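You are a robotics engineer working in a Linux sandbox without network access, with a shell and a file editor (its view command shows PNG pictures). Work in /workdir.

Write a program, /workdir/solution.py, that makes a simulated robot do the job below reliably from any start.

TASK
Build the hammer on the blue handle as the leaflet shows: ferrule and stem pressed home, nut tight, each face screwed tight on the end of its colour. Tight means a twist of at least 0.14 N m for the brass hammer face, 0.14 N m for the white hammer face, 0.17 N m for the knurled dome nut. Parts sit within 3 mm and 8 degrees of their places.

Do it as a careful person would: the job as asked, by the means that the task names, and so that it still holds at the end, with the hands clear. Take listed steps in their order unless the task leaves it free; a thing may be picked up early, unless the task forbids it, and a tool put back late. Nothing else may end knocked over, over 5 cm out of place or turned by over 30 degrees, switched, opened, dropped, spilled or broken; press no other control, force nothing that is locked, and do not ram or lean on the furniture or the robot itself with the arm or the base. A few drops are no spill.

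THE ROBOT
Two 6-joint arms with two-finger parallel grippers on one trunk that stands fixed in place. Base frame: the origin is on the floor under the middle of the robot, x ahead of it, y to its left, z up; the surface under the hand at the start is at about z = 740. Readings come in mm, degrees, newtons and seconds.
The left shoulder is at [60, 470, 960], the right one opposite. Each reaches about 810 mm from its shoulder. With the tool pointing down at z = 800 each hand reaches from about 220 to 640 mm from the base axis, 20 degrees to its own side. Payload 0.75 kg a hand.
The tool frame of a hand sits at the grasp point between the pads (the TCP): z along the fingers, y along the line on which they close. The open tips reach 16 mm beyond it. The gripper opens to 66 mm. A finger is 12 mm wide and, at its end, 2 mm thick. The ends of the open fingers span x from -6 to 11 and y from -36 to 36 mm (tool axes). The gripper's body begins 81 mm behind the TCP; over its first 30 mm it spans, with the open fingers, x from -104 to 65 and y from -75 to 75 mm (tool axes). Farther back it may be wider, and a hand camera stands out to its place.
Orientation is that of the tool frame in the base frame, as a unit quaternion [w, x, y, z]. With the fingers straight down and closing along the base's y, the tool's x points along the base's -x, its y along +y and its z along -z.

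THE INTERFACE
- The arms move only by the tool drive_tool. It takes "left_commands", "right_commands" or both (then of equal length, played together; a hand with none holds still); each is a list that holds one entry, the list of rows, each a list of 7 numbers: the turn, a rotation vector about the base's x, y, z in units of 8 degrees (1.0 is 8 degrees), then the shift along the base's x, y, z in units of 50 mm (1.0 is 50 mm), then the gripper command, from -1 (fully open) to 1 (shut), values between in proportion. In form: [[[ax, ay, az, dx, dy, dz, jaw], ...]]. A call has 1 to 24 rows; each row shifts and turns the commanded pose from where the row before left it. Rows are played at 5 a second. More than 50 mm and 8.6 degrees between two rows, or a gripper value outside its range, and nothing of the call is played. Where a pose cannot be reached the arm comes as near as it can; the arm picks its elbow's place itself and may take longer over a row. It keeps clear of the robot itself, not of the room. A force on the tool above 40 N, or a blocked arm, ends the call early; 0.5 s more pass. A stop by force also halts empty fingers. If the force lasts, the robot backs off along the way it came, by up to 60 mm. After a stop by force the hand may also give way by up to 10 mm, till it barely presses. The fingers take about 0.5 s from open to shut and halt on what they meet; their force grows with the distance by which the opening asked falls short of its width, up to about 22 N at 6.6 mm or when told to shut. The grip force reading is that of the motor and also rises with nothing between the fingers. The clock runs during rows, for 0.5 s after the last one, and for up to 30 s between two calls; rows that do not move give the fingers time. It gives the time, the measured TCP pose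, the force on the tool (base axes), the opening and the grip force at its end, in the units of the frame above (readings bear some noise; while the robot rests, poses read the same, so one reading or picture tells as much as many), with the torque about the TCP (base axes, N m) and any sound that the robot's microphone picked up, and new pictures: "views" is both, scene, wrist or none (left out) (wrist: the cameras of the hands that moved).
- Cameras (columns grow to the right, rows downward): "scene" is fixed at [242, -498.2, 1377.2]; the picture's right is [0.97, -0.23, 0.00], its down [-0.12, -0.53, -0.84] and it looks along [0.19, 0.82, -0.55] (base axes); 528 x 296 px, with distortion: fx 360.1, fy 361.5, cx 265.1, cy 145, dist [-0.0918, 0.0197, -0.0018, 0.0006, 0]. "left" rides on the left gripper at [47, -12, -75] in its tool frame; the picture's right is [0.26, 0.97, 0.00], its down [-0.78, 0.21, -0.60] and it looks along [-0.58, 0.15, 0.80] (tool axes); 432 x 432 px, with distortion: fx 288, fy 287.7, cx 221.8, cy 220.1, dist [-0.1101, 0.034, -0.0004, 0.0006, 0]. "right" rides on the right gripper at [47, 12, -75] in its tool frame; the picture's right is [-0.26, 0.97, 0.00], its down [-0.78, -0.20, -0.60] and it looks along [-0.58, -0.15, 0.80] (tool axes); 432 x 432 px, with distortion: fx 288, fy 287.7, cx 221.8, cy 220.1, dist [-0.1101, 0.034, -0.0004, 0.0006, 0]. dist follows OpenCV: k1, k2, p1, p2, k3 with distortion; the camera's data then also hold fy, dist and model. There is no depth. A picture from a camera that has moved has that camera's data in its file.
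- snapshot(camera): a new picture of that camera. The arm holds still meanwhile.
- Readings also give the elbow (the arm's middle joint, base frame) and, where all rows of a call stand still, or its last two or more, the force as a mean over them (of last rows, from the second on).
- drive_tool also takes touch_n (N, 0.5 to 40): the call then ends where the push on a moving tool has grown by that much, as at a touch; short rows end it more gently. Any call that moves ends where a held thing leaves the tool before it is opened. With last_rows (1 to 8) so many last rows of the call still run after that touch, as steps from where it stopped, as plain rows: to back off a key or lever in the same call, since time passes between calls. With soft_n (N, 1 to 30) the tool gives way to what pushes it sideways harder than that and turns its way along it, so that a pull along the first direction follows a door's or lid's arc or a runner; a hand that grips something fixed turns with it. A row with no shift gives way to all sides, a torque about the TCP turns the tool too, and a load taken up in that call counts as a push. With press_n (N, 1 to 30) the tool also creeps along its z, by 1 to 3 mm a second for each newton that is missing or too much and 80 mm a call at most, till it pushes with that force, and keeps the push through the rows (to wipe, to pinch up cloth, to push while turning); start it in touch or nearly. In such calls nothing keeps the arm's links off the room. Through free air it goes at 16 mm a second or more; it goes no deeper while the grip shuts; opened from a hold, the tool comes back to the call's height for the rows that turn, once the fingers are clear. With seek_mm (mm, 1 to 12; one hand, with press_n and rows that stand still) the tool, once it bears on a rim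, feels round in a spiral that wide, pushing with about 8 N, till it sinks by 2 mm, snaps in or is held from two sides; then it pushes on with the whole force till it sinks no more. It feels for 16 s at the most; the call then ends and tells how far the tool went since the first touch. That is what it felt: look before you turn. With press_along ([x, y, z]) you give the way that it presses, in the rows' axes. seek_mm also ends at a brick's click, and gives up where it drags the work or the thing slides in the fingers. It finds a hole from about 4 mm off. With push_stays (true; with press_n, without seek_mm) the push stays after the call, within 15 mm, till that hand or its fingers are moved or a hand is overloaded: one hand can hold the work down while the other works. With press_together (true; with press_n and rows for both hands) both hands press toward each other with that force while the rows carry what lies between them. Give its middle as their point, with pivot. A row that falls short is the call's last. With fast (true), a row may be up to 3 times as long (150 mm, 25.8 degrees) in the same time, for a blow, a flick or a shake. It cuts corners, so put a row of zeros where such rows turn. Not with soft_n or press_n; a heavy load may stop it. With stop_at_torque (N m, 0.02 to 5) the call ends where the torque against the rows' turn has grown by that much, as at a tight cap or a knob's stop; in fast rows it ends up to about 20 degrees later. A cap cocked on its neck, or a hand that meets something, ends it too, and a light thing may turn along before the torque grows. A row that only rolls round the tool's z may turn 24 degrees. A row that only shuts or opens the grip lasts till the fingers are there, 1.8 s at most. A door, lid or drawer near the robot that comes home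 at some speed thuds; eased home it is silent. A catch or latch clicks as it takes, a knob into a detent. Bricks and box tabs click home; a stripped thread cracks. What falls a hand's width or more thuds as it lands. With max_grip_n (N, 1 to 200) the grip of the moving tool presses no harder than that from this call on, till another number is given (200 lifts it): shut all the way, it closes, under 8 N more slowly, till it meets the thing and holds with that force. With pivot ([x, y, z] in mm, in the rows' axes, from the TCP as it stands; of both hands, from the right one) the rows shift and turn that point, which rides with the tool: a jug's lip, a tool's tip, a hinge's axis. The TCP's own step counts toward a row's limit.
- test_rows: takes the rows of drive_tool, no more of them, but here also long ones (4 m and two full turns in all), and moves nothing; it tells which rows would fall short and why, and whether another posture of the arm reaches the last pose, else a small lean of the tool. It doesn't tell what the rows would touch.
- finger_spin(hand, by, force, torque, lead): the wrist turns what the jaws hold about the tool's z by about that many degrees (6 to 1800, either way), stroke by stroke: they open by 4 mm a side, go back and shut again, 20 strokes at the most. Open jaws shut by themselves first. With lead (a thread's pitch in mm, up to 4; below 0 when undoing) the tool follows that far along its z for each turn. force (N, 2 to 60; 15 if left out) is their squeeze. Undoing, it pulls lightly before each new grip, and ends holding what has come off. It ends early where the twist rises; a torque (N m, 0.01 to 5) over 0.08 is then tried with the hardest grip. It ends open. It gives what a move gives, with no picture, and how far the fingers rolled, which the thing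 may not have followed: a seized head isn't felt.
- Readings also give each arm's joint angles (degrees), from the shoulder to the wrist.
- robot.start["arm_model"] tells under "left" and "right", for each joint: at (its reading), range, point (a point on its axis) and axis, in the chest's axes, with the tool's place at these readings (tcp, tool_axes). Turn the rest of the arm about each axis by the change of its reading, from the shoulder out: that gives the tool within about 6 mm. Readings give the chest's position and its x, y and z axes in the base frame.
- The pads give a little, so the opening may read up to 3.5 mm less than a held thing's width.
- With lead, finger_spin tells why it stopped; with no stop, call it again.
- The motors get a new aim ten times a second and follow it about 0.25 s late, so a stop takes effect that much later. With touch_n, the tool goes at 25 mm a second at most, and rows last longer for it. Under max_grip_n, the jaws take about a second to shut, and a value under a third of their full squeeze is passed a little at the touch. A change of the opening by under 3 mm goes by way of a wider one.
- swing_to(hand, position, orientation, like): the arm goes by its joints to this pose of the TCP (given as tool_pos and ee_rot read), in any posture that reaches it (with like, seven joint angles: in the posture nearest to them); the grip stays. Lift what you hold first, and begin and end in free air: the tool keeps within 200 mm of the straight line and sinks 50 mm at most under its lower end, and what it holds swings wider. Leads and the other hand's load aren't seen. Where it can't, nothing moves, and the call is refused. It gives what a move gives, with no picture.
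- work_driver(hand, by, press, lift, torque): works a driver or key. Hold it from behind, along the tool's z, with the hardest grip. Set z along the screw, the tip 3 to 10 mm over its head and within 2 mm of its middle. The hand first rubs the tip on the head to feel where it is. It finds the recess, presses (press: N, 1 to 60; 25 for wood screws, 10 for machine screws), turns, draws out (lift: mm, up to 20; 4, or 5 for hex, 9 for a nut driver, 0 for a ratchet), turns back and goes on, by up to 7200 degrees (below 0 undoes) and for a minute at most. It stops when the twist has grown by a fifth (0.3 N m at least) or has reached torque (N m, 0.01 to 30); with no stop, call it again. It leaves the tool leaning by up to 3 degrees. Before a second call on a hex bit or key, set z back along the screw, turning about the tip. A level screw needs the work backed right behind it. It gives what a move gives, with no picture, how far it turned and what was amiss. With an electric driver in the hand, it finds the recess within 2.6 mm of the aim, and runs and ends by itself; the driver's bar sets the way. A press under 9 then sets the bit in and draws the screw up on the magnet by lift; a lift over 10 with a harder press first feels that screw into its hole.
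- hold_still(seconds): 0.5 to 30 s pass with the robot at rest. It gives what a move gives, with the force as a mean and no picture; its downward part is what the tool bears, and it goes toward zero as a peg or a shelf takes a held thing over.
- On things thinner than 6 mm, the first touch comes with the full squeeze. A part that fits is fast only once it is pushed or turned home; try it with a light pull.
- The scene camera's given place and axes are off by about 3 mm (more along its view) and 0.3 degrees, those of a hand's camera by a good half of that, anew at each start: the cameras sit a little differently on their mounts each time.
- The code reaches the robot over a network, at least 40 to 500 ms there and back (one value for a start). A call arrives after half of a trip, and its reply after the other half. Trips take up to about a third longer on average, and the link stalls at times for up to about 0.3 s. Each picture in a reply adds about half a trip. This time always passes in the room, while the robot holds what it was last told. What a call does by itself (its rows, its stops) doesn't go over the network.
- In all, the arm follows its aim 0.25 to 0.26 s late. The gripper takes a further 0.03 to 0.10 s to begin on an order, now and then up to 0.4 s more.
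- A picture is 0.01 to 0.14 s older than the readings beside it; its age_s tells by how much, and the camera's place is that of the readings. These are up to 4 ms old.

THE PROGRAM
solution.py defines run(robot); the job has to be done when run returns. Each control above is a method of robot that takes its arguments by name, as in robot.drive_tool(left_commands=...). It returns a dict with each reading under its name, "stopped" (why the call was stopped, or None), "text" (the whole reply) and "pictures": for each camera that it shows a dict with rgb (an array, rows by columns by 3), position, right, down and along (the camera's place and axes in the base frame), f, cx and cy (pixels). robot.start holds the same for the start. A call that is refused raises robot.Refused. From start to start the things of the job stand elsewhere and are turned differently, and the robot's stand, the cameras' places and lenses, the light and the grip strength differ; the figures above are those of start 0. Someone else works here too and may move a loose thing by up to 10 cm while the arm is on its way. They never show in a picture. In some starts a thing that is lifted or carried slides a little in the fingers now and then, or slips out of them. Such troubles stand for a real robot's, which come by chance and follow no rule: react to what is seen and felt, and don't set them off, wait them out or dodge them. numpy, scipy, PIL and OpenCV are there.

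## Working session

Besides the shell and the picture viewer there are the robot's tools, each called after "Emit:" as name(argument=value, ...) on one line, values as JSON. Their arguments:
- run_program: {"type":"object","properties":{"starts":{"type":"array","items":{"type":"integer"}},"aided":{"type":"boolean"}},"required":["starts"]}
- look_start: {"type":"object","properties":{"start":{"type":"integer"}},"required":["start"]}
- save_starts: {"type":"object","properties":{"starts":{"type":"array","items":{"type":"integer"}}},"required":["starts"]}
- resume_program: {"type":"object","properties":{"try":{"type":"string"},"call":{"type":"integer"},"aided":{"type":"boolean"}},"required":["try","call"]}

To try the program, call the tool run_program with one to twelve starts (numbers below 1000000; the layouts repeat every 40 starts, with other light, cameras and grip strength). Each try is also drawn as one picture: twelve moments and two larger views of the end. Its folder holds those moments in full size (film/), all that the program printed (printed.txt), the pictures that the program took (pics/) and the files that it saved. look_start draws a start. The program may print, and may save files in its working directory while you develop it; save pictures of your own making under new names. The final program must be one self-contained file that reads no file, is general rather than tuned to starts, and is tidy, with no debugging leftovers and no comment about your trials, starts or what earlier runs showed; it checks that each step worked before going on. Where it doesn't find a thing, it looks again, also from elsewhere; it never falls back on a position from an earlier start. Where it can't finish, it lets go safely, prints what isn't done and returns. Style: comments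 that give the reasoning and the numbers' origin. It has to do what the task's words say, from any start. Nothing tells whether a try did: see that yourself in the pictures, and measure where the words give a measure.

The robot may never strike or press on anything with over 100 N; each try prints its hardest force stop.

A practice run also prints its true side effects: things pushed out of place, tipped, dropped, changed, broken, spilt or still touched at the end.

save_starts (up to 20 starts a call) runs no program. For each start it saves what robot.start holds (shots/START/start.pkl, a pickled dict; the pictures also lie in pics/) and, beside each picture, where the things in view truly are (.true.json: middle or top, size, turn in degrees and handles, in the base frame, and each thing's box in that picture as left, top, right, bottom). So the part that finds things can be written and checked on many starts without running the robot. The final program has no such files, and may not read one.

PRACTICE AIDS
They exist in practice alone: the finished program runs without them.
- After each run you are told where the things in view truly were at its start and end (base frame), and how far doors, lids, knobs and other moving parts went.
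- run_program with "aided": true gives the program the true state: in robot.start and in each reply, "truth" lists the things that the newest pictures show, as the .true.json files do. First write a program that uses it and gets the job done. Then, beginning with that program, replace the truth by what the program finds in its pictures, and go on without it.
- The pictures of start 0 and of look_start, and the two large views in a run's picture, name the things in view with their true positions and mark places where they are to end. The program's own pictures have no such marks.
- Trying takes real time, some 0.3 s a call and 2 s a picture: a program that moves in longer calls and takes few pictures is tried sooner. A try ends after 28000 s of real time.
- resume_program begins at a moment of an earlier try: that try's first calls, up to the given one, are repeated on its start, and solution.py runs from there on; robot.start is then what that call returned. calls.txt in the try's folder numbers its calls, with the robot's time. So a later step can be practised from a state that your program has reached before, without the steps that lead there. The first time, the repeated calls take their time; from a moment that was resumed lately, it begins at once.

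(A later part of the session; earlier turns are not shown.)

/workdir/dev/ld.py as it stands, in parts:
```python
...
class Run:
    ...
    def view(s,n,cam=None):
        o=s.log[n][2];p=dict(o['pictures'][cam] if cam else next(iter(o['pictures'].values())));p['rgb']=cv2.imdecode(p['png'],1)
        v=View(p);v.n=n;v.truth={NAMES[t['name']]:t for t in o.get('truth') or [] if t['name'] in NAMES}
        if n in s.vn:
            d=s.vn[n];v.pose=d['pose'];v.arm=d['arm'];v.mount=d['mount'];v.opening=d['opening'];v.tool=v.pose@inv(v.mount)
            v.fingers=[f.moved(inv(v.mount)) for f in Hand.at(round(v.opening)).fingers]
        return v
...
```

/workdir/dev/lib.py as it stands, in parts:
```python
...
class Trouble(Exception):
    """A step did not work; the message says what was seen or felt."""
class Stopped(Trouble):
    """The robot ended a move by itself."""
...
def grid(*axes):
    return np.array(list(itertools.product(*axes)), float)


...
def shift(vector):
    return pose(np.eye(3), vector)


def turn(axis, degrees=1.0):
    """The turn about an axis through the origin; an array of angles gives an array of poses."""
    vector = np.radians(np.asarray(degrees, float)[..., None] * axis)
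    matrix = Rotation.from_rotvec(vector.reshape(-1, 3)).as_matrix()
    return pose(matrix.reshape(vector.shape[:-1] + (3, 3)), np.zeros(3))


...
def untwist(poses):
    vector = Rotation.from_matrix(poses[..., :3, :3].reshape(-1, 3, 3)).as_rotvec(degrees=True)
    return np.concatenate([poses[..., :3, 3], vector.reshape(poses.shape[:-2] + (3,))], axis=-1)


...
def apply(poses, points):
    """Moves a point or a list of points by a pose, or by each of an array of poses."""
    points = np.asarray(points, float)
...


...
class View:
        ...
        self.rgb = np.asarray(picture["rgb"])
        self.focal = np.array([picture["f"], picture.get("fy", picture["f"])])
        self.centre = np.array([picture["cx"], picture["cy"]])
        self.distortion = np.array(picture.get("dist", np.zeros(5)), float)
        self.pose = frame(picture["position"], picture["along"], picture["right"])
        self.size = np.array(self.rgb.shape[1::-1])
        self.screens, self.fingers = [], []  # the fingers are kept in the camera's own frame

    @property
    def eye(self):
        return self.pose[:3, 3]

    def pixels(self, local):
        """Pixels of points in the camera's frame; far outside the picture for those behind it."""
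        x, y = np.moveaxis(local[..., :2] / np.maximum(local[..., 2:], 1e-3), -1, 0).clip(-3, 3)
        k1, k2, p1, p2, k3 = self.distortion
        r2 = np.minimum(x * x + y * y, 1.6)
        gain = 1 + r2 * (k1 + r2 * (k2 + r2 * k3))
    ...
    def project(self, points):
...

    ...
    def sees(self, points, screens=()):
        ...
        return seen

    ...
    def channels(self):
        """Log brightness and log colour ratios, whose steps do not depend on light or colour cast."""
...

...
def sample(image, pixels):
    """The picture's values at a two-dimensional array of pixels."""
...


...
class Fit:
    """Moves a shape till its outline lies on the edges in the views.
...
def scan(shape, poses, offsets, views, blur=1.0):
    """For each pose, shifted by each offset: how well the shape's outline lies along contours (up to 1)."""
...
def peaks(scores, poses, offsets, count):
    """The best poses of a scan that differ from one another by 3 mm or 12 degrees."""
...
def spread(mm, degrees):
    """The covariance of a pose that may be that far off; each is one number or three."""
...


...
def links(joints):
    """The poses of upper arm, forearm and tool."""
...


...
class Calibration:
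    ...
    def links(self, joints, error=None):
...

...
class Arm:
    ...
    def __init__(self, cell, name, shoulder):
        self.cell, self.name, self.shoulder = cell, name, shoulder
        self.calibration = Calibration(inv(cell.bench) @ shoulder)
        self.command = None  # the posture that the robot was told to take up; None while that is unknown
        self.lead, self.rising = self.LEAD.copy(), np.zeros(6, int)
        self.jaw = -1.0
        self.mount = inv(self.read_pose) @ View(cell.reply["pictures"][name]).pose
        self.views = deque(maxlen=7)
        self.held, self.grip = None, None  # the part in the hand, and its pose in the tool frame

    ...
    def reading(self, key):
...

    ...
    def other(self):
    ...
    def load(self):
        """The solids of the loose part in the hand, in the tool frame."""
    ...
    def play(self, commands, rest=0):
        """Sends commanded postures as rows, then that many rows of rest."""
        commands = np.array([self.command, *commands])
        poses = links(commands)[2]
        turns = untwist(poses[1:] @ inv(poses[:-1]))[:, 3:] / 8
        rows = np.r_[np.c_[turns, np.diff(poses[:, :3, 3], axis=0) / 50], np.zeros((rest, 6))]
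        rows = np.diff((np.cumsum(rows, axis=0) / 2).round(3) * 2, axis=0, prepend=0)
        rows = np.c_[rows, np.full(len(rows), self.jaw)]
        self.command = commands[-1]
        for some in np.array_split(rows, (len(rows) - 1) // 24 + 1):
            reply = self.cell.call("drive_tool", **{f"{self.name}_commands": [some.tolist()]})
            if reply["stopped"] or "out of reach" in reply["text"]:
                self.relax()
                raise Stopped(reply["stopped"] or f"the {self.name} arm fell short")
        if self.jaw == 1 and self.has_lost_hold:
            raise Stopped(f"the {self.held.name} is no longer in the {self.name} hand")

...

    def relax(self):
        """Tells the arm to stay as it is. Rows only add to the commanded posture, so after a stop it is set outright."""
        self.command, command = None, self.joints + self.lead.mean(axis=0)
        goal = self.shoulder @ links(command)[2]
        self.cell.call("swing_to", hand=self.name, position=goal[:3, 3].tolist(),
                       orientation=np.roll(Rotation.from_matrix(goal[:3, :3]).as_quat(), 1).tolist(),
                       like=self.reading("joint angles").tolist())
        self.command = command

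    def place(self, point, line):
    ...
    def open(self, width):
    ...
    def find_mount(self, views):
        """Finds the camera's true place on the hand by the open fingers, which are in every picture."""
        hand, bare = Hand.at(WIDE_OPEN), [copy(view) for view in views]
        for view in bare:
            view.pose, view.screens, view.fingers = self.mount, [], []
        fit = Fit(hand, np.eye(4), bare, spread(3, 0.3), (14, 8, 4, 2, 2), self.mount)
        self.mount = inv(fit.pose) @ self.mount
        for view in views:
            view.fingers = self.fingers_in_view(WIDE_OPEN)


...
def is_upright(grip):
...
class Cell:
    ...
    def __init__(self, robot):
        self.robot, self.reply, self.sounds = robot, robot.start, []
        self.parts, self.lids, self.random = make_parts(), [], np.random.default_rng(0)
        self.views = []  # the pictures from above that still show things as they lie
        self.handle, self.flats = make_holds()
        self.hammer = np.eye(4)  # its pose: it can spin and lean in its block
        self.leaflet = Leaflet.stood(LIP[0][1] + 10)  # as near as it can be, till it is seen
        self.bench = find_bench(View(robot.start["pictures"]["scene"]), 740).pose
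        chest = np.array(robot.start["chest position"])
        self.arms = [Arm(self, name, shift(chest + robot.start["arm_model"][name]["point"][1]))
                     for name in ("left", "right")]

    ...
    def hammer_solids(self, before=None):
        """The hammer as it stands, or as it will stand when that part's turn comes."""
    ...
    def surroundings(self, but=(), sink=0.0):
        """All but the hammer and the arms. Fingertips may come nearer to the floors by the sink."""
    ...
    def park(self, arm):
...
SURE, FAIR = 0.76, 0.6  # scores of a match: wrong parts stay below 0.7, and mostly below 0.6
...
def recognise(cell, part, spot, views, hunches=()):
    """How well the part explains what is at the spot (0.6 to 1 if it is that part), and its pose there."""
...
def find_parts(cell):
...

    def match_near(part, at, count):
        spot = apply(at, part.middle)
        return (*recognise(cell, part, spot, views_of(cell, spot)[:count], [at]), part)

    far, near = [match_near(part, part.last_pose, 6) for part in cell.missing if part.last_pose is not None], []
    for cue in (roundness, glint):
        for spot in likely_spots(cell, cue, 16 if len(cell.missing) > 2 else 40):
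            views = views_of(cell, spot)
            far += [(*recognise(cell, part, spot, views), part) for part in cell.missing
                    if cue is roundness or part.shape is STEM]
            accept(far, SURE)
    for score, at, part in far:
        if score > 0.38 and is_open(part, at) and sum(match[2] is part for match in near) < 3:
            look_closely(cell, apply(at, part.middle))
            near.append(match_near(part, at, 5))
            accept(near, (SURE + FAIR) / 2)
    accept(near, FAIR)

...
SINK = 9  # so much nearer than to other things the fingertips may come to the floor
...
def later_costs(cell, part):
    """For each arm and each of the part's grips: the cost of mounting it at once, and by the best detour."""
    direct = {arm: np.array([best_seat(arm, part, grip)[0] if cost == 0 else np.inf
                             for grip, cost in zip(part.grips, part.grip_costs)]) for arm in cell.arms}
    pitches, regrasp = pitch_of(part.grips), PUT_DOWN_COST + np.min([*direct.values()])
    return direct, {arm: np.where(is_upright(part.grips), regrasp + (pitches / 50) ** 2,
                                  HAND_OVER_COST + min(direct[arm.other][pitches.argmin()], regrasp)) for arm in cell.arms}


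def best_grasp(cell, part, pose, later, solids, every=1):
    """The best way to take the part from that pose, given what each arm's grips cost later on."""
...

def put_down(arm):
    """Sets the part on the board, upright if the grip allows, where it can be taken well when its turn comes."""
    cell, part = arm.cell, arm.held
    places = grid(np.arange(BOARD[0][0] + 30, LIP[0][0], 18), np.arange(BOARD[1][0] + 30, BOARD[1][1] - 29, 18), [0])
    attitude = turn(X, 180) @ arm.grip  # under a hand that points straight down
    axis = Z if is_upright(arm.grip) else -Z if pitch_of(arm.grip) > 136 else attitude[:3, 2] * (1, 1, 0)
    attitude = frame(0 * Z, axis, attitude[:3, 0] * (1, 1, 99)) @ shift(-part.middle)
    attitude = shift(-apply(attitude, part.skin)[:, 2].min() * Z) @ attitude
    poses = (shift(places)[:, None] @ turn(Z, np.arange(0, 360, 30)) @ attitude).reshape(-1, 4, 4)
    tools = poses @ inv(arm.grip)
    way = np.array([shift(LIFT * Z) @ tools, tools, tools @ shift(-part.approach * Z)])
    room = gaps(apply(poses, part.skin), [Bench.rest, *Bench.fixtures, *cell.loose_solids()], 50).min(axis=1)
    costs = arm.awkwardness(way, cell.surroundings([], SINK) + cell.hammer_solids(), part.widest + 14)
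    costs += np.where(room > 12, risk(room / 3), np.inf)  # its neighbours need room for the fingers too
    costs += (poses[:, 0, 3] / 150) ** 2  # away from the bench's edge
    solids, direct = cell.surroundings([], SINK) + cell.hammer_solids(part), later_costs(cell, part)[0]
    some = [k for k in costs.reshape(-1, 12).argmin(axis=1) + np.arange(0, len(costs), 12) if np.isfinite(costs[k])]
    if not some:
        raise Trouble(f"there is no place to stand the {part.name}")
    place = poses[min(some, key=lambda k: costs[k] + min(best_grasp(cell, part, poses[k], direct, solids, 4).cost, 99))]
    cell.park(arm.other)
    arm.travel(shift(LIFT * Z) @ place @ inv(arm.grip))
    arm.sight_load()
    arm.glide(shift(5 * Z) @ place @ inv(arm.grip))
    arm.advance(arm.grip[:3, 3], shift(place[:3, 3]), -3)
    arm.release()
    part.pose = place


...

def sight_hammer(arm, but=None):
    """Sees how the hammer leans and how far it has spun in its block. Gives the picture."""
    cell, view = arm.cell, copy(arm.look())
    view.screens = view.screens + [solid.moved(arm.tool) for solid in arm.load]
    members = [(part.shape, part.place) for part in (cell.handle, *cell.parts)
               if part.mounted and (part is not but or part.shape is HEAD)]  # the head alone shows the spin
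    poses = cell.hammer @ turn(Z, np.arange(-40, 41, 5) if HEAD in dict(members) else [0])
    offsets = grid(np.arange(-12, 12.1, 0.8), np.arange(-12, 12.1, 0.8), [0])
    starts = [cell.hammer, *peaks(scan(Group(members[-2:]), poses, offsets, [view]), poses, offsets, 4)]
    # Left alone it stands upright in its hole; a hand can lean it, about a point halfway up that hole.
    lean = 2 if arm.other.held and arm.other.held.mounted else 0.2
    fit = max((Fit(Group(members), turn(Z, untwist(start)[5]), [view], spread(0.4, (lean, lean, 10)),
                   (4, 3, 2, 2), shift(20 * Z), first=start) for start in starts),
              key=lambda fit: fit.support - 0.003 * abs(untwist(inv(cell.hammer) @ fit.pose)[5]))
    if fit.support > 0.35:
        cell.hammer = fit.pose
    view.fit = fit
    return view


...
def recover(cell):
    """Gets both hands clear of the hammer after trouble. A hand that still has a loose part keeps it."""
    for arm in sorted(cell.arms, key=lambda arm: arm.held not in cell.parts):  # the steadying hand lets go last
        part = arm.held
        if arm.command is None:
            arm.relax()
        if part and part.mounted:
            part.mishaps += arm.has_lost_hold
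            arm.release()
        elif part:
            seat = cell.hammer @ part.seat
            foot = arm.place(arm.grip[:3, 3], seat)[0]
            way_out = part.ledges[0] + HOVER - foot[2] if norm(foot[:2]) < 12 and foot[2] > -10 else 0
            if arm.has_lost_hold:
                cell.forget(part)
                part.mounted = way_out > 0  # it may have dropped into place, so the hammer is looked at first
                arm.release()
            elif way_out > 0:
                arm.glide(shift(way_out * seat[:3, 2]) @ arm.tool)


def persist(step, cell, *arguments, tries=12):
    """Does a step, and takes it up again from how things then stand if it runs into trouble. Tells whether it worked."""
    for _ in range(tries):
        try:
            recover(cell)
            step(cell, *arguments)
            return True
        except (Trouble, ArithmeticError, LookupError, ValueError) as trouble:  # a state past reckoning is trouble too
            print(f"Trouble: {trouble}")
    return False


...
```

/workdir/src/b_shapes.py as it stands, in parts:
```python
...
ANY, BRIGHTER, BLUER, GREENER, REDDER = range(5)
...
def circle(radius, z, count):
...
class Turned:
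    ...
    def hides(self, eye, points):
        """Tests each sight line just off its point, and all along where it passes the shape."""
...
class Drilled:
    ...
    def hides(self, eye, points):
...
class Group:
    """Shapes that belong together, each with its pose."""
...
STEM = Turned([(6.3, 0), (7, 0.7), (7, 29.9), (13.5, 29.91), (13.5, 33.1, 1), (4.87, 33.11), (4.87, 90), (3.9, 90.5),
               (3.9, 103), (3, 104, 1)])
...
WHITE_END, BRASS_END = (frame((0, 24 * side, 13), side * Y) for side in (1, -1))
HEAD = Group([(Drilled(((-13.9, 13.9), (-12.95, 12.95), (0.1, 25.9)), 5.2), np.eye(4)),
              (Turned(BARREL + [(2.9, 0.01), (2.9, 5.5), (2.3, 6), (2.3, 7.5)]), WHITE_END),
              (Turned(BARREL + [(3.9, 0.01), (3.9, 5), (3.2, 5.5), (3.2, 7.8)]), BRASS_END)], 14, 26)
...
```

```bash
cd /workdir && python3 dev/tr.py 053_start26 right 738 746 "(0,0,8)"; python3 dev/tr.py 053_start26 right 837 852 "(0,0,8)"; python3 dev/tr.py 053_start26 right 870 877 "(0,0,8)"; python3 - <<'E'
import sys; sys.path.insert(0,'dev')
from ld import *
for n in (453,857,877,971,1021):
    d=pickle.load(open(f'runs/053_start26/ck{n}.pkl','rb'))
    print(n,[a['lead'].round(1).tolist() for a in d['arms']])
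r=Run('053_start26');print(r.log[741][2]['text'])
for run in ('052_start39','052_start8','052_start34','053_start32'):
  for f in sorted(glob.glob(f'runs/{run}/ck*.pkl'),key=lambda f:int(f.split('ck')[-1][:-4]))[-1:]:
    d=pickle.load(open(f,'rb'));print(f,[a['lead'].mean(axis=0).round(1).tolist() for a in d['arms']])
E
```

```text
738 drive [  1.3  -1.6 108.7] tilt 70.3 [0.5, -1.0, 0.1] 27.1 
739 drive [  1.3  -1.7 108.7] tilt 70.3 [-0.1, 0.5, 0.7] 27.1 
740 drive [  1.5  -2.  108.7] tilt 70.4 [-1.1, -1.6, 1.0] 27.1 
741 drive [  2.2  -2.6 109.2] tilt 70.3 [-3.9, -3.2, 0.6] 27.1 
742 swing [  2.   -2.5 109.2] tilt 70.4 [-3.3, -2.5, 1.5] 27.1 
743 drive [  2.   -2.4 109.2] tilt 70.4 [-2.2, -2.2, 0.5] 27.1 
744 drive [  1.9  -2.4 109.1] tilt 70.3 [-2.4, -2.0, 0.1] 27.1 
745 drive [  2.   -2.3 109.1] tilt 70.3 [-2.8, -1.9, 0.8] 27.1 
746 drive [  1.7  -2.3 108.9] tilt 70.2 [-3.3, -2.0, 1.3] 42.1 
837 drive [  3.8  -8.7 200.3] tilt 90.3 [-0.1, -2.4, 0.0] 27.8 
838 drive [  5.   -9.4 200.2] tilt 90.3 [0.1, -2.2, -0.7] 27.8 
839 drive [  8.7 -12.6 200.2] tilt 90.2 [-2.9, -1.0, -0.2] 27.9 
840 swing [  8.7 -12.5 200.2] tilt 90.2 [-3.4, -1.3, 1.8] 27.8 
841 drive [  8.4 -12.4 200.2] tilt 90.3 [-2.9, -1.6, 1.1] 27.8 
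842 drive [  8.3 -12.3 200.2] tilt 90.3 [-2.0, -0.6, 1.8] 27.8 
843 drive [  8.2 -12.2 200.2] tilt 90.4 [-1.6, -1.4, 0.8] 27.8 
845 drive [  8.1 -12.1 200.2] tilt 90.4 [-2.4, -1.3, 0.5] 27.8 
846 drive [  8.1 -12.1 200.2] tilt 90.4 [-2.8, -0.9, 1.8] 27.8 
847 drive [  8.2 -11.9 200.2] tilt 90.3 [-2.1, 0.0, 0.2] 27.8 
848 drive [  8.5 -12.4 200.1] tilt 90.4 [-2.0, -2.3, 0.4] 27.8 
849 drive [  8.5 -12.5 199.9] tilt 90.4 [-2.8, -1.2, 0.5] 27.8 
850 drive [  9.8 -13.6 199.9] tilt 90.3 [-3.4, -2.0, 1.1] 27.8 
851 swing [  9.1 -13.  200.3] tilt 90.4 [-2.6, -1.3, 1.7] 27.8 
852 drive [  8.8 -12.8 200.3] tilt 90.4 [-2.6, -0.2, 0.9] 27.8 
870 drive [-10.  -69.4 131. ] tilt 69.4 [-0.2, 0.0, 2.7] 51.8 
872 drive [ -6.7 -49.4 122.6] tilt 69.4 [-8.2, -5.9, 3.8] 51.8 
873 drive [ -8.5 -46.1 125.6] tilt 70.1 [-4.0, -3.1, -0.8] 51.8 
874 drive [-11.1 -43.9 125. ] tilt 69.9 [-2.2, -3.1, 0.1] 51.8 
875 drive [  6.   -8.7 107.4] tilt 69.8 [-10.0, -8.9, 4.3] 51.8 
876 drive [  6.1  -8.6 107.4] tilt 69.8 [-8.9, -7.5, 2.6] 51.8 
877 drive [ -3.5 -76.4 130.9] tilt 69.3 [3.2, 3.4, -5.1] 51.8 
453 [[[-0.1, -2.4, -0.4, -0.3, -0.5, -0.2], [0.4, -0.7, 0.3, -0.0, -0.2, 0.4]], [[-0.6, -1.8, -1.2, -0.5, -0.0, 0.1], [-0.1, -0.3, -0.4, -0.3, 0.4, 0.8]]]
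857 [[[-0.2, -2.0, -0.8, -0.3, -0.4, -0.3], [0.4, -0.6, -0.1, 0.1, -0.0, 0.3]], [[0.2, -2.1, -0.8, -0.0, -0.3, -0.6], [0.8, -0.6, -0.0, 0.2, 0.1, 0.1]]]
877 [[[-0.3, -1.9, -0.5, -0.1, -0.5, -0.4], [0.2, -0.5, 0.2, 0.3, -0.1, 0.3]], [[0.8, -2.4, -0.5, 0.2, -0.5, -0.8], [1.3, -0.9, 0.3, 0.5, -0.1, -0.1]]]
971 [[[-0.3, -1.9, -0.5, -0.1, -0.5, -0.4], [0.2, -0.5, 0.2, 0.3, -0.1, 0.3]], [[0.8, -2.7, -0.4, 0.4, -0.5, -1.2], [1.3, -1.0, 0.6, 0.6, -0.0, -0.6]]]
1021 [[[-0.2, -1.6, -0.9, -0.2, -0.1, -0.3], [0.3, -0.2, -0.2, 0.3, 0.3, 0.4]], [[0.8, -2.8, 0.1, -0.9, -0.6, 0.7], [1.1, -1.4, 0.9, -0.8, -0.3, 1.1]]]
time_s: 1396.8
left_tool_pos: [486.0, 56.7, 1004.3]
left_ee_rot: [0.124, 0.402, 0.906, -0.041]
left_ft_force: [7.2, -5.7, 5.0]
left_torque: [0.14, 0.03, -0.08]
left_gripper_width: 0.0
left_grasp_force: 23.0
left_joint angles: [44.3, 42.9, 0.0, 36.0, -0.5, 86.2, -3.6]
left_elbow: [237.0, 297.0, 1139.0]
right_tool_pos: [513.0, 28.4, 880.4]
right_ee_rot: [-0.402, 0.632, 0.485, 0.451]
right_ft_force: [-3.9, -3.2, 0.6]
right_torque: [-0.11, 0.13, -0.09]
right_gripper_width: 27.1
right_grasp_force: 29.1
right_joint angles: [36.6, 51.1, 0.0, 72.9, 104.9, 42.6, 60.3]
right_elbow: [278.1, -309.0, 1101.9]
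left joints allow a turn about the tool's z of: [170.0, -170.0]
chest position: [-0.3, 0.0, 960.1]
chest axes: [[1.0, 0.0, 0.0001], [0.0, 1.0, 0.0], [-0.0001, 0.0, 1.0]]
stopped in row 4 (left hand): the held thing left the tool; the commanded pose is now the measured one
runs/052_start39/ck1134.pkl [[0.5, -1.3, -0.8, -0.2, 0.9, -0.9], [-0.1, -0.8, -0.5, 0.0, -0.1, -0.1]]
runs/052_start8/ck912.pkl [[0.2, -1.9, -0.2, 0.6, 0.5, 0.1], [0.0, -0.9, -0.8, 0.2, 0.3, 0.1]]
runs/052_start34/ck880.pkl [[0.0, -0.8, -1.1, -0.2, 0.3, -0.0], [0.0, -1.1, -0.9, -0.2, -0.0, 0.7]]
runs/053_start32/ck804.pkl [[-0.1, -1.7, 0.3, -0.2, 0.0, 0.6], [0.2, -0.9, -0.4, 0.2, -0.1, 0.0]]
```

```bash
cd /workdir && cat dev/ck.py | head -20; python3 - <<'E'
import sys; sys.path.insert(0,'dev')
from ck import *
import lib
c=load('053_start31',664);p=c.parts[5];L,R=c.arms
direct,detour=later_costs(c,p)
print('direct',{a.name:direct[a].min() for a in c.arms})
solids=c.surroundings([p],SINK)+c.hammer_solids()
for x in np.arange(-105,100,36):
    print('%4d'%x,' '.join('%4.1f/%4.1f'%(min(best_grasp(c,p,shift((x,y,0)),direct,solids,4).cost,99),min(best_grasp(c,p,shift((x,y,0)),{L:np.where(np.isfinite(direct[R]),0,np.inf)},solids,4).cost,99)) for y in range(-200,201,36)))
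E
```

```text
from ld import *
from types import SimpleNamespace as NS
def load(name,n):
    r=Run(name);d=pickle.load(open(f'/workdir/runs/{name}/ck{n}.pkl','rb'));reply={}
    for _,_,o in r.log[:n+1]: reply.update(o)
    cell=object.__new__(Cell);cell.__dict__.update(d['cell'],robot=None,reply=reply,parts=make_parts(),arms=[],sounds=d["sounds"],lids=[Solid(c) for c in d["lids"]],views=[],random=np.random.default_rng(0))
    cell.handle,cell.flats=make_holds();cell.run=r;cell.truth={k:dict(t,c=t['centre']-d['H']) for k,t in d['truth'].items()}
    for p,P in zip(cell.parts,d['parts']): p.pose,p.mounted=P[:2];p.__dict__.update(*P[2:])
    for s in d['arms']:
        a=object.__new__(Arm);a.__dict__.update(s);a.cell=cell;a.calibration=object.__new__(Calibration);a.calibration.__dict__.update(s['cal']);a.views=deque(maxlen=12);a.held={**{p.name:p for p in cell.parts},'handle':cell.handle,'flats':cell.flats}.get(s['held']);cell.arms.append(a)
    return cell
direct {'left': np.float64(inf), 'right': np.float64(0.38900351719630655)}
-105  0.8/99.0  0.8/99.0  0.8/99.0  0.9/99.0  1.2/ 0.7 99.0/ 0.4 99.0/ 0.4 99.0/ 0.4 99.0/ 0.4 99.0/ 0.4 99.0/ 0.4 99.0/ 0.5
 -69  0.8/99.0  0.8/99.0  0.9/99.0  1.0/99.0  1.8/ 1.0 99.0/11.8 99.0/ 7.8 99.0/ 0.7 99.0/ 0.4 99.0/ 0.4 99.0/ 0.4 99.0/ 0.4
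 -33  0.8/99.0  0.8/99.0  1.0/99.0  1.4/99.0 99.0/99.0 99.0/99.0 99.0/99.0 99.0/99.0 99.0/ 0.9 99.0/ 0.4 99.0/ 0.4 99.0/ 0.4
   3  0.9/99.0  1.0/99.0  1.4/99.0 99.0/99.0 99.0/99.0 99.0/99.0 99.0/99.0 99.0/99.0 99.0/ 0.7 99.0/ 0.4 99.0/ 0.8 99.0/ 0.4
  39  1.0/99.0  1.6/99.0 99.0/99.0 99.0/99.0 99.0/99.0 99.0/99.0 99.0/99.0 99.0/99.0 99.0/ 0.6 99.0/ 7.4 99.0/99.0 99.0/99.0
  75 99.0/99.0 99.0/99.0 99.0/99.0 99.0/99.0 99.0/99.0 99.0/99.0 99.0/99.0 99.0/99.0 99.0/ 1.7 99.0/ 1.8 99.0/99.0 99.0/ 1.0
```

```bash
cd /workdir && cat dev/fake.py && python3 - <<'E'
from dev.ed import sub
sub('e','''        fit = Fit(hand, np.eye(4), bare, spread(3, 0.3), (14, 8, 4, 2, 2), self.mount)
''','''        given, offsets = np.eye(4), grid(*[np.arange(-7, 7.1, 0.7)] * 3)
        fit = max((Fit(hand, given, bare, spread(3, 0.3), (8, 4, 2, 2), self.mount, first=first)
                   for first in peaks(scan(hand, [given], offsets, bare, 2), [given], offsets, 3)), key=lambda fit: fit.support)
        if fit.support < 0.65:  # one finger alone gives about 0.5, both 0.9
            raise Trouble(f"the {self.name} camera does not make out its fingers")
''')
sub('e','''                self.relax()
                raise Stopped(''','''                self.cell.relax()
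                raise Stopped(''')
sub('e','''        """Tells the arm to stay as it is. Rows only add to the commanded posture, so after a stop it is set outright."""
        self.command, command = None, self.joints + self.lead.mean(axis=0)
        goal = self.shoulder @ links(command)[2]
''','''        """Tells the arm to stay as it is. Unlike rows, this sets the commanded posture outright."""
        self.command = self.joints + self.lead.mean(axis=0)
        goal = self.shoulder @ links(self.command)[2]
''')
sub('e','''                       like=self.reading("joint angles").tolist())
        self.command = command
''','''                       like=self.reading("joint angles").tolist())
''')
sub('e','''  # the posture that the robot was told to take up; None while that is unknown''','''  # the posture that the robot was told to take up''')
sub('g','''    @property
    def missing(self):''','''    def relax(self):
        """A stop of either arm changes the commanded postures of both, so both are set anew."""
        self.commands_known = False
        for arm in self.arms:
            arm.relax()
        self.commands_known = True

    @property
    def missing(self):''')
sub('g','''        self.robot, self.reply, self.sounds = robot, robot.start, []
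''','''        self.robot, self.reply, self.sounds, self.commands_known = robot, robot.start, [], False
''')
sub('l','''        part = arm.held
        if arm.command is None:
            arm.relax()
''','''        part = arm.held
''')
sub('l','''    for arm in sorted(cell.arms, key=lambda arm: arm.held not in cell.parts):''','''    if not cell.commands_known:
        cell.relax()
    for arm in sorted(cell.arms, key=lambda arm: arm.held not in cell.parts):''')
sub('l','''            print(f"Trouble: {trouble}")
''','''            print(f"Trouble: {trouble}")
            cell.commands_known = False
''')
sub('h','''    def match_near(part, at, count):''','''    def match_far(part, spot, views):
        score, at = recognise(cell, part, spot, views)
        doubtful = part.shape is STEM and at[2, 2] < 0.9  # from afar, any straight edge can pass for a stem that lies
        return min(score, FAIR) if doubtful else score, at, part

    def match_near(part, at, count):''')
sub('h','''            far += [(*recognise(cell, part, spot, views), part) for part in cell.missing
                    if cue is roundness or part.shape is STEM]''','''            far += [match_far(part, spot, views) for part in cell.missing if cue is roundness or part.shape is STEM]''')
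sub('i','''    return direct, {arm: np.where(is_upright(part.grips), regrasp + (pitches / 50) ** 2,
''','''    # An arm that cannot mount the part has to set it down far off, and a hand that leans reaches farther.
    leaning = {arm: pitches / 50 if np.isfinite(direct[arm].min()) else pitches / 25 - 1 for arm in cell.arms}
    return direct, {arm: np.where(is_upright(part.grips), regrasp + leaning[arm] ** 2,
''')
sub('i','''def put_down(arm):
    """Sets the part on the board, upright if the grip allows, where it can be taken well when its turn comes."""
''','''def place_for(arm):
    """A pose on the board for the part in the hand, upright if the grip allows, where it can be taken well in its turn."""
''')
sub('i','''    solids, direct = cell.surroundings([], SINK) + cell.hammer_solids(part), later_costs(cell, part)[0]
''','''    solids, (direct, detour) = cell.surroundings([], SINK) + cell.hammer_solids(part), later_costs(cell, part)
''')
sub('i','''    place = poses[min(some, key=lambda k: costs[k] + min(best_grasp(cell, part, poses[k], direct, solids, 4).cost, 99))]
    cell.park(arm.other)
''','''    # Failing a good place, one will do from which the arm that mounts the part can fetch it nearer.
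    mounter = min(direct, key=lambda arm: direct[arm].min())
    for later in (direct, {mounter: np.where(is_upright(part.grips) & (part.grip_costs == 0), detour[mounter], np.inf)}):
        totals = [costs[k] + min(best_grasp(cell, part, poses[k], later, solids, 4).cost, 99) for k in some]
        if min(totals) < 20:
            break
    return poses[some[np.argmin(totals)]]


def put_down(arm):
    part, place = arm.held, place_for(arm)
    arm.cell.park(arm.other)
''')
sub('j','''    poses = cell.hammer @ turn(Z, np.arange(-40, 41, 5) if HEAD in dict(members) else [0])
''','''    spins = HEAD in dict(members) and arm.other.held is not cell.flats  # a mere touch can spin it far
    poses = cell.hammer @ turn(Z, np.arange(-90, 90, 6) if spins else np.arange(-15, 16, 5) if HEAD in dict(members) else [0])
''')
sub('j','''0.003 * abs(untwist(inv(cell.hammer) @ fit.pose)[5]))
    if fit.support > 0.35:
        cell.hammer = fit.pose
''','''0.003 * min(abs(untwist(inv(cell.hammer) @ fit.pose)[5]), 30))
    if fit.support > 0.35:
        cell.hammer = fit.pose @ turn(Z, 180 * (spins and ends_swapped(Group(members), fit.pose, view)))
''')
sub('j','''def sight_hammer(arm, but=None):''','''def ends_swapped(hammer, at, view):
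    """Whether the head shows brass, which is over 0.5 redder than white, on the end that was taken for the white one."""
    head, shades = dict(hammer.members)[HEAD], []
    for end in (WHITE_END, BRASS_END):
        band = apply(head @ end, circle(14.2, -2, 36)[0])
        band = apply(at, band[~hammer.hides(apply(inv(at), view.eye), band)])
        pixels = view.project(band[view.sees(band)])
        shades.append(np.median(sample(view.channels[REDDER], pixels[None])) if len(pixels) > 8 else np.nan)
    return bool(shades[0] - shades[1] > 0.35)


def sight_hammer(arm, but=None):''')
E
sed -n 131,172p src/b_shapes.py
```

```text
from dev.ld import *
import json,types
def fake(start):
    r=types.SimpleNamespace(start=pickle.load(open(f'/workdir/shots/{start}/start.pkl','rb')))
    c=Cell(r);c.parts=make_parts();return c
def grip_of(part,phi,cx=3,k=0):
    h,d=part.holds[k];return shift([cx,0,d])@turn(Y,180+np.asarray(phi))@shift(-h*Z)
SEATS=[141.5,123.6,156.7,190.7,216.7]
def truths(start):
    out={}
    for f in sorted(glob.glob(f'/workdir/shots/{start}/pics/*.true.json')):
        d=json.load(open(f))
        for t in (d if isinstance(d,list) else d.get('things',d.get('truth'))):
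            out[NAMES.get(t['name'],t['name'])]=t
    H=np.array(out['handle']['centre'])*[1,1,0]+[0,0,754]
    for t in out.values(): t['c']=t['centre']-H
    return out
def setposes(c,s):
    t=truths(s)
    for p in c.parts:
        d=t[p.name];C=d['c'];tilt=d['tilt'] if p.name!='head' else 0
        out=np.array([-1.,0,0]) if C[0]<-135 and abs(C[1])<230 else np.array([0,np.sign(C[1]),0])
        if C[0]>115: out=-X
        ax=np.cross(Z,out)
        if p.name=='sleeve' and tilt>60: ax=out
        p.pose=shift(C)@turn(ax,tilt)@turn(X,180*(p.name=='white face'))@shift(-Z*p.shape.length/2);p.t=tilt
    c.leaflet=Leaflet.stood(150)
    if 'hammer leaflet' in t:
        l=t['hammer leaflet'];c.leaflet=shift(Y*l['c'][1])@Leaflet.stood(l['c'][0]-96.5,l['yaw']+90)
class Group:
    """Shapes that belong together, each with its pose."""

    def __init__(self, members, radius=None, length=None):
        self.members, self.radius, self.length = members, radius, length

    def outline(self, eye):
        pieces = []
        for shape, at in self.members:
            points, directions, channels = shape.outline(apply(inv(at), eye))
            pieces.append((apply(at, points), directions @ at[:3, :3].T, channels))
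        points, directions, channels = joined(pieces)
        return chosen(points, directions, ~self.hides(eye, points), channels)

    def hides(self, eye, points):
        return np.any([shape.hides(apply(inv(at), eye), apply(inv(at), points)) for shape, at in self.members], axis=0)


# A part's z axis points away from what it is put on, and z = 0 is the end that goes on first.
HANDLE = Turned([(0, 37), (12.2, 37.01), (13, 58), (14, 88), (14, 112), (13.4, 140.2), (12.7, 141.5), (10.4, 141.51),
                 (10.4, 152.7), (9.7, HANDLE_TOP)], [(0, 120), (7.2, 120.01), (7.3, 152.7, 1), (8, HANDLE_TOP)], REDDER)
FERRULE = Turned([(13.6, 0), (13.9, 0.3), (13.95, 10.8), (13.1, 11.6)],
                 [(11.5, 0), (10.9, 0.7), (10.95, 10.7, 1), (11.7, 11.6)], BLUER)
STEM = Turned([(6.3, 0), (7, 0.7), (7, 29.9), (13.5, 29.91), (13.5, 33.1, 1), (4.87, 33.11), (4.87, 90), (3.9, 90.5),
               (3.9, 103), (3, 104, 1)])
SHANK = Turned([(4.87, 0), (4.87, 30)])
SLEEVE = Turned([(11.6, 0, 1), (11.6, 2.7), (8.5, 10), (8.5, 28), (10.6, 32), (10.6, 34, 1)],
                [(6, 0), (5.35, 0.8, 1), (5.35, 33.2, 1), (6, 34)])
NUT = Turned([(11.95, 0, 1), (11.95, 12, 1), (9.6, 15.3), (5, 17.5), (0, 18)],
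             [(4.2, 0), (3.4, 0.8, 1), (3.4, 13), (0, 13.01)])
# The head has its white end toward +y, and a thinner stud there than on its brass end.
BARREL = [(12.7, -11), (12.7, -3.8, 1), (12.7, 0, 1)]
WHITE_END, BRASS_END = (frame((0, 24 * side, 13), side * Y) for side in (1, -1))
HEAD = Group([(Drilled(((-13.9, 13.9), (-12.95, 12.95), (0.1, 25.9)), 5.2), np.eye(4)),
              (Turned(BARREL + [(2.9, 0.01), (2.9, 5.5), (2.3, 6), (2.3, 7.5)]), WHITE_END),
              (Turned(BARREL + [(3.9, 0.01), (3.9, 5), (3.2, 5.5), (3.2, 7.8)]), BRASS_END)], 14, 26)
FACE_BORE = [(4.15, 0), (3.3, 0.9, 1), (3.3, 9), (0, 9.01)]
BRASS_FACE = Turned([(13.55, 0), (13.9, 0.55, 1), (14, 15.3), (12.45, 17.3, 1)], FACE_BORE, BLUER)
WHITE_FACE = Turned([(13.55, 0), (13.9, 0.55, 1), (13.9, 15.3), (13.3, 16.7), (11.5, 17.3)], FACE_BORE)
LID = Turned([(26, 0), (26, 14, 1)], channel=BLUER)  # two tin lids lie among the parts
```

```bash
cd /workdir && ls && wc -l src/*.py
```

```text
build.py
dev
mont.py
pics
runs
shots
show.sh
solution.py
sq.py
src
start0
t.py
v
   153 src/a_geometry.py
   254 src/b_shapes.py
   228 src/c_vision.py
    84 src/d_linkage.py
   363 src/e_arm.py
   102 src/f_parts.py
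    83 src/g_cell.py
   318 src/h_finding.py
   230 src/i_handling.py
   164 src/j_mounting.py
   221 src/k_screwing.py
    57 src/l_job.py
  2257 total
```

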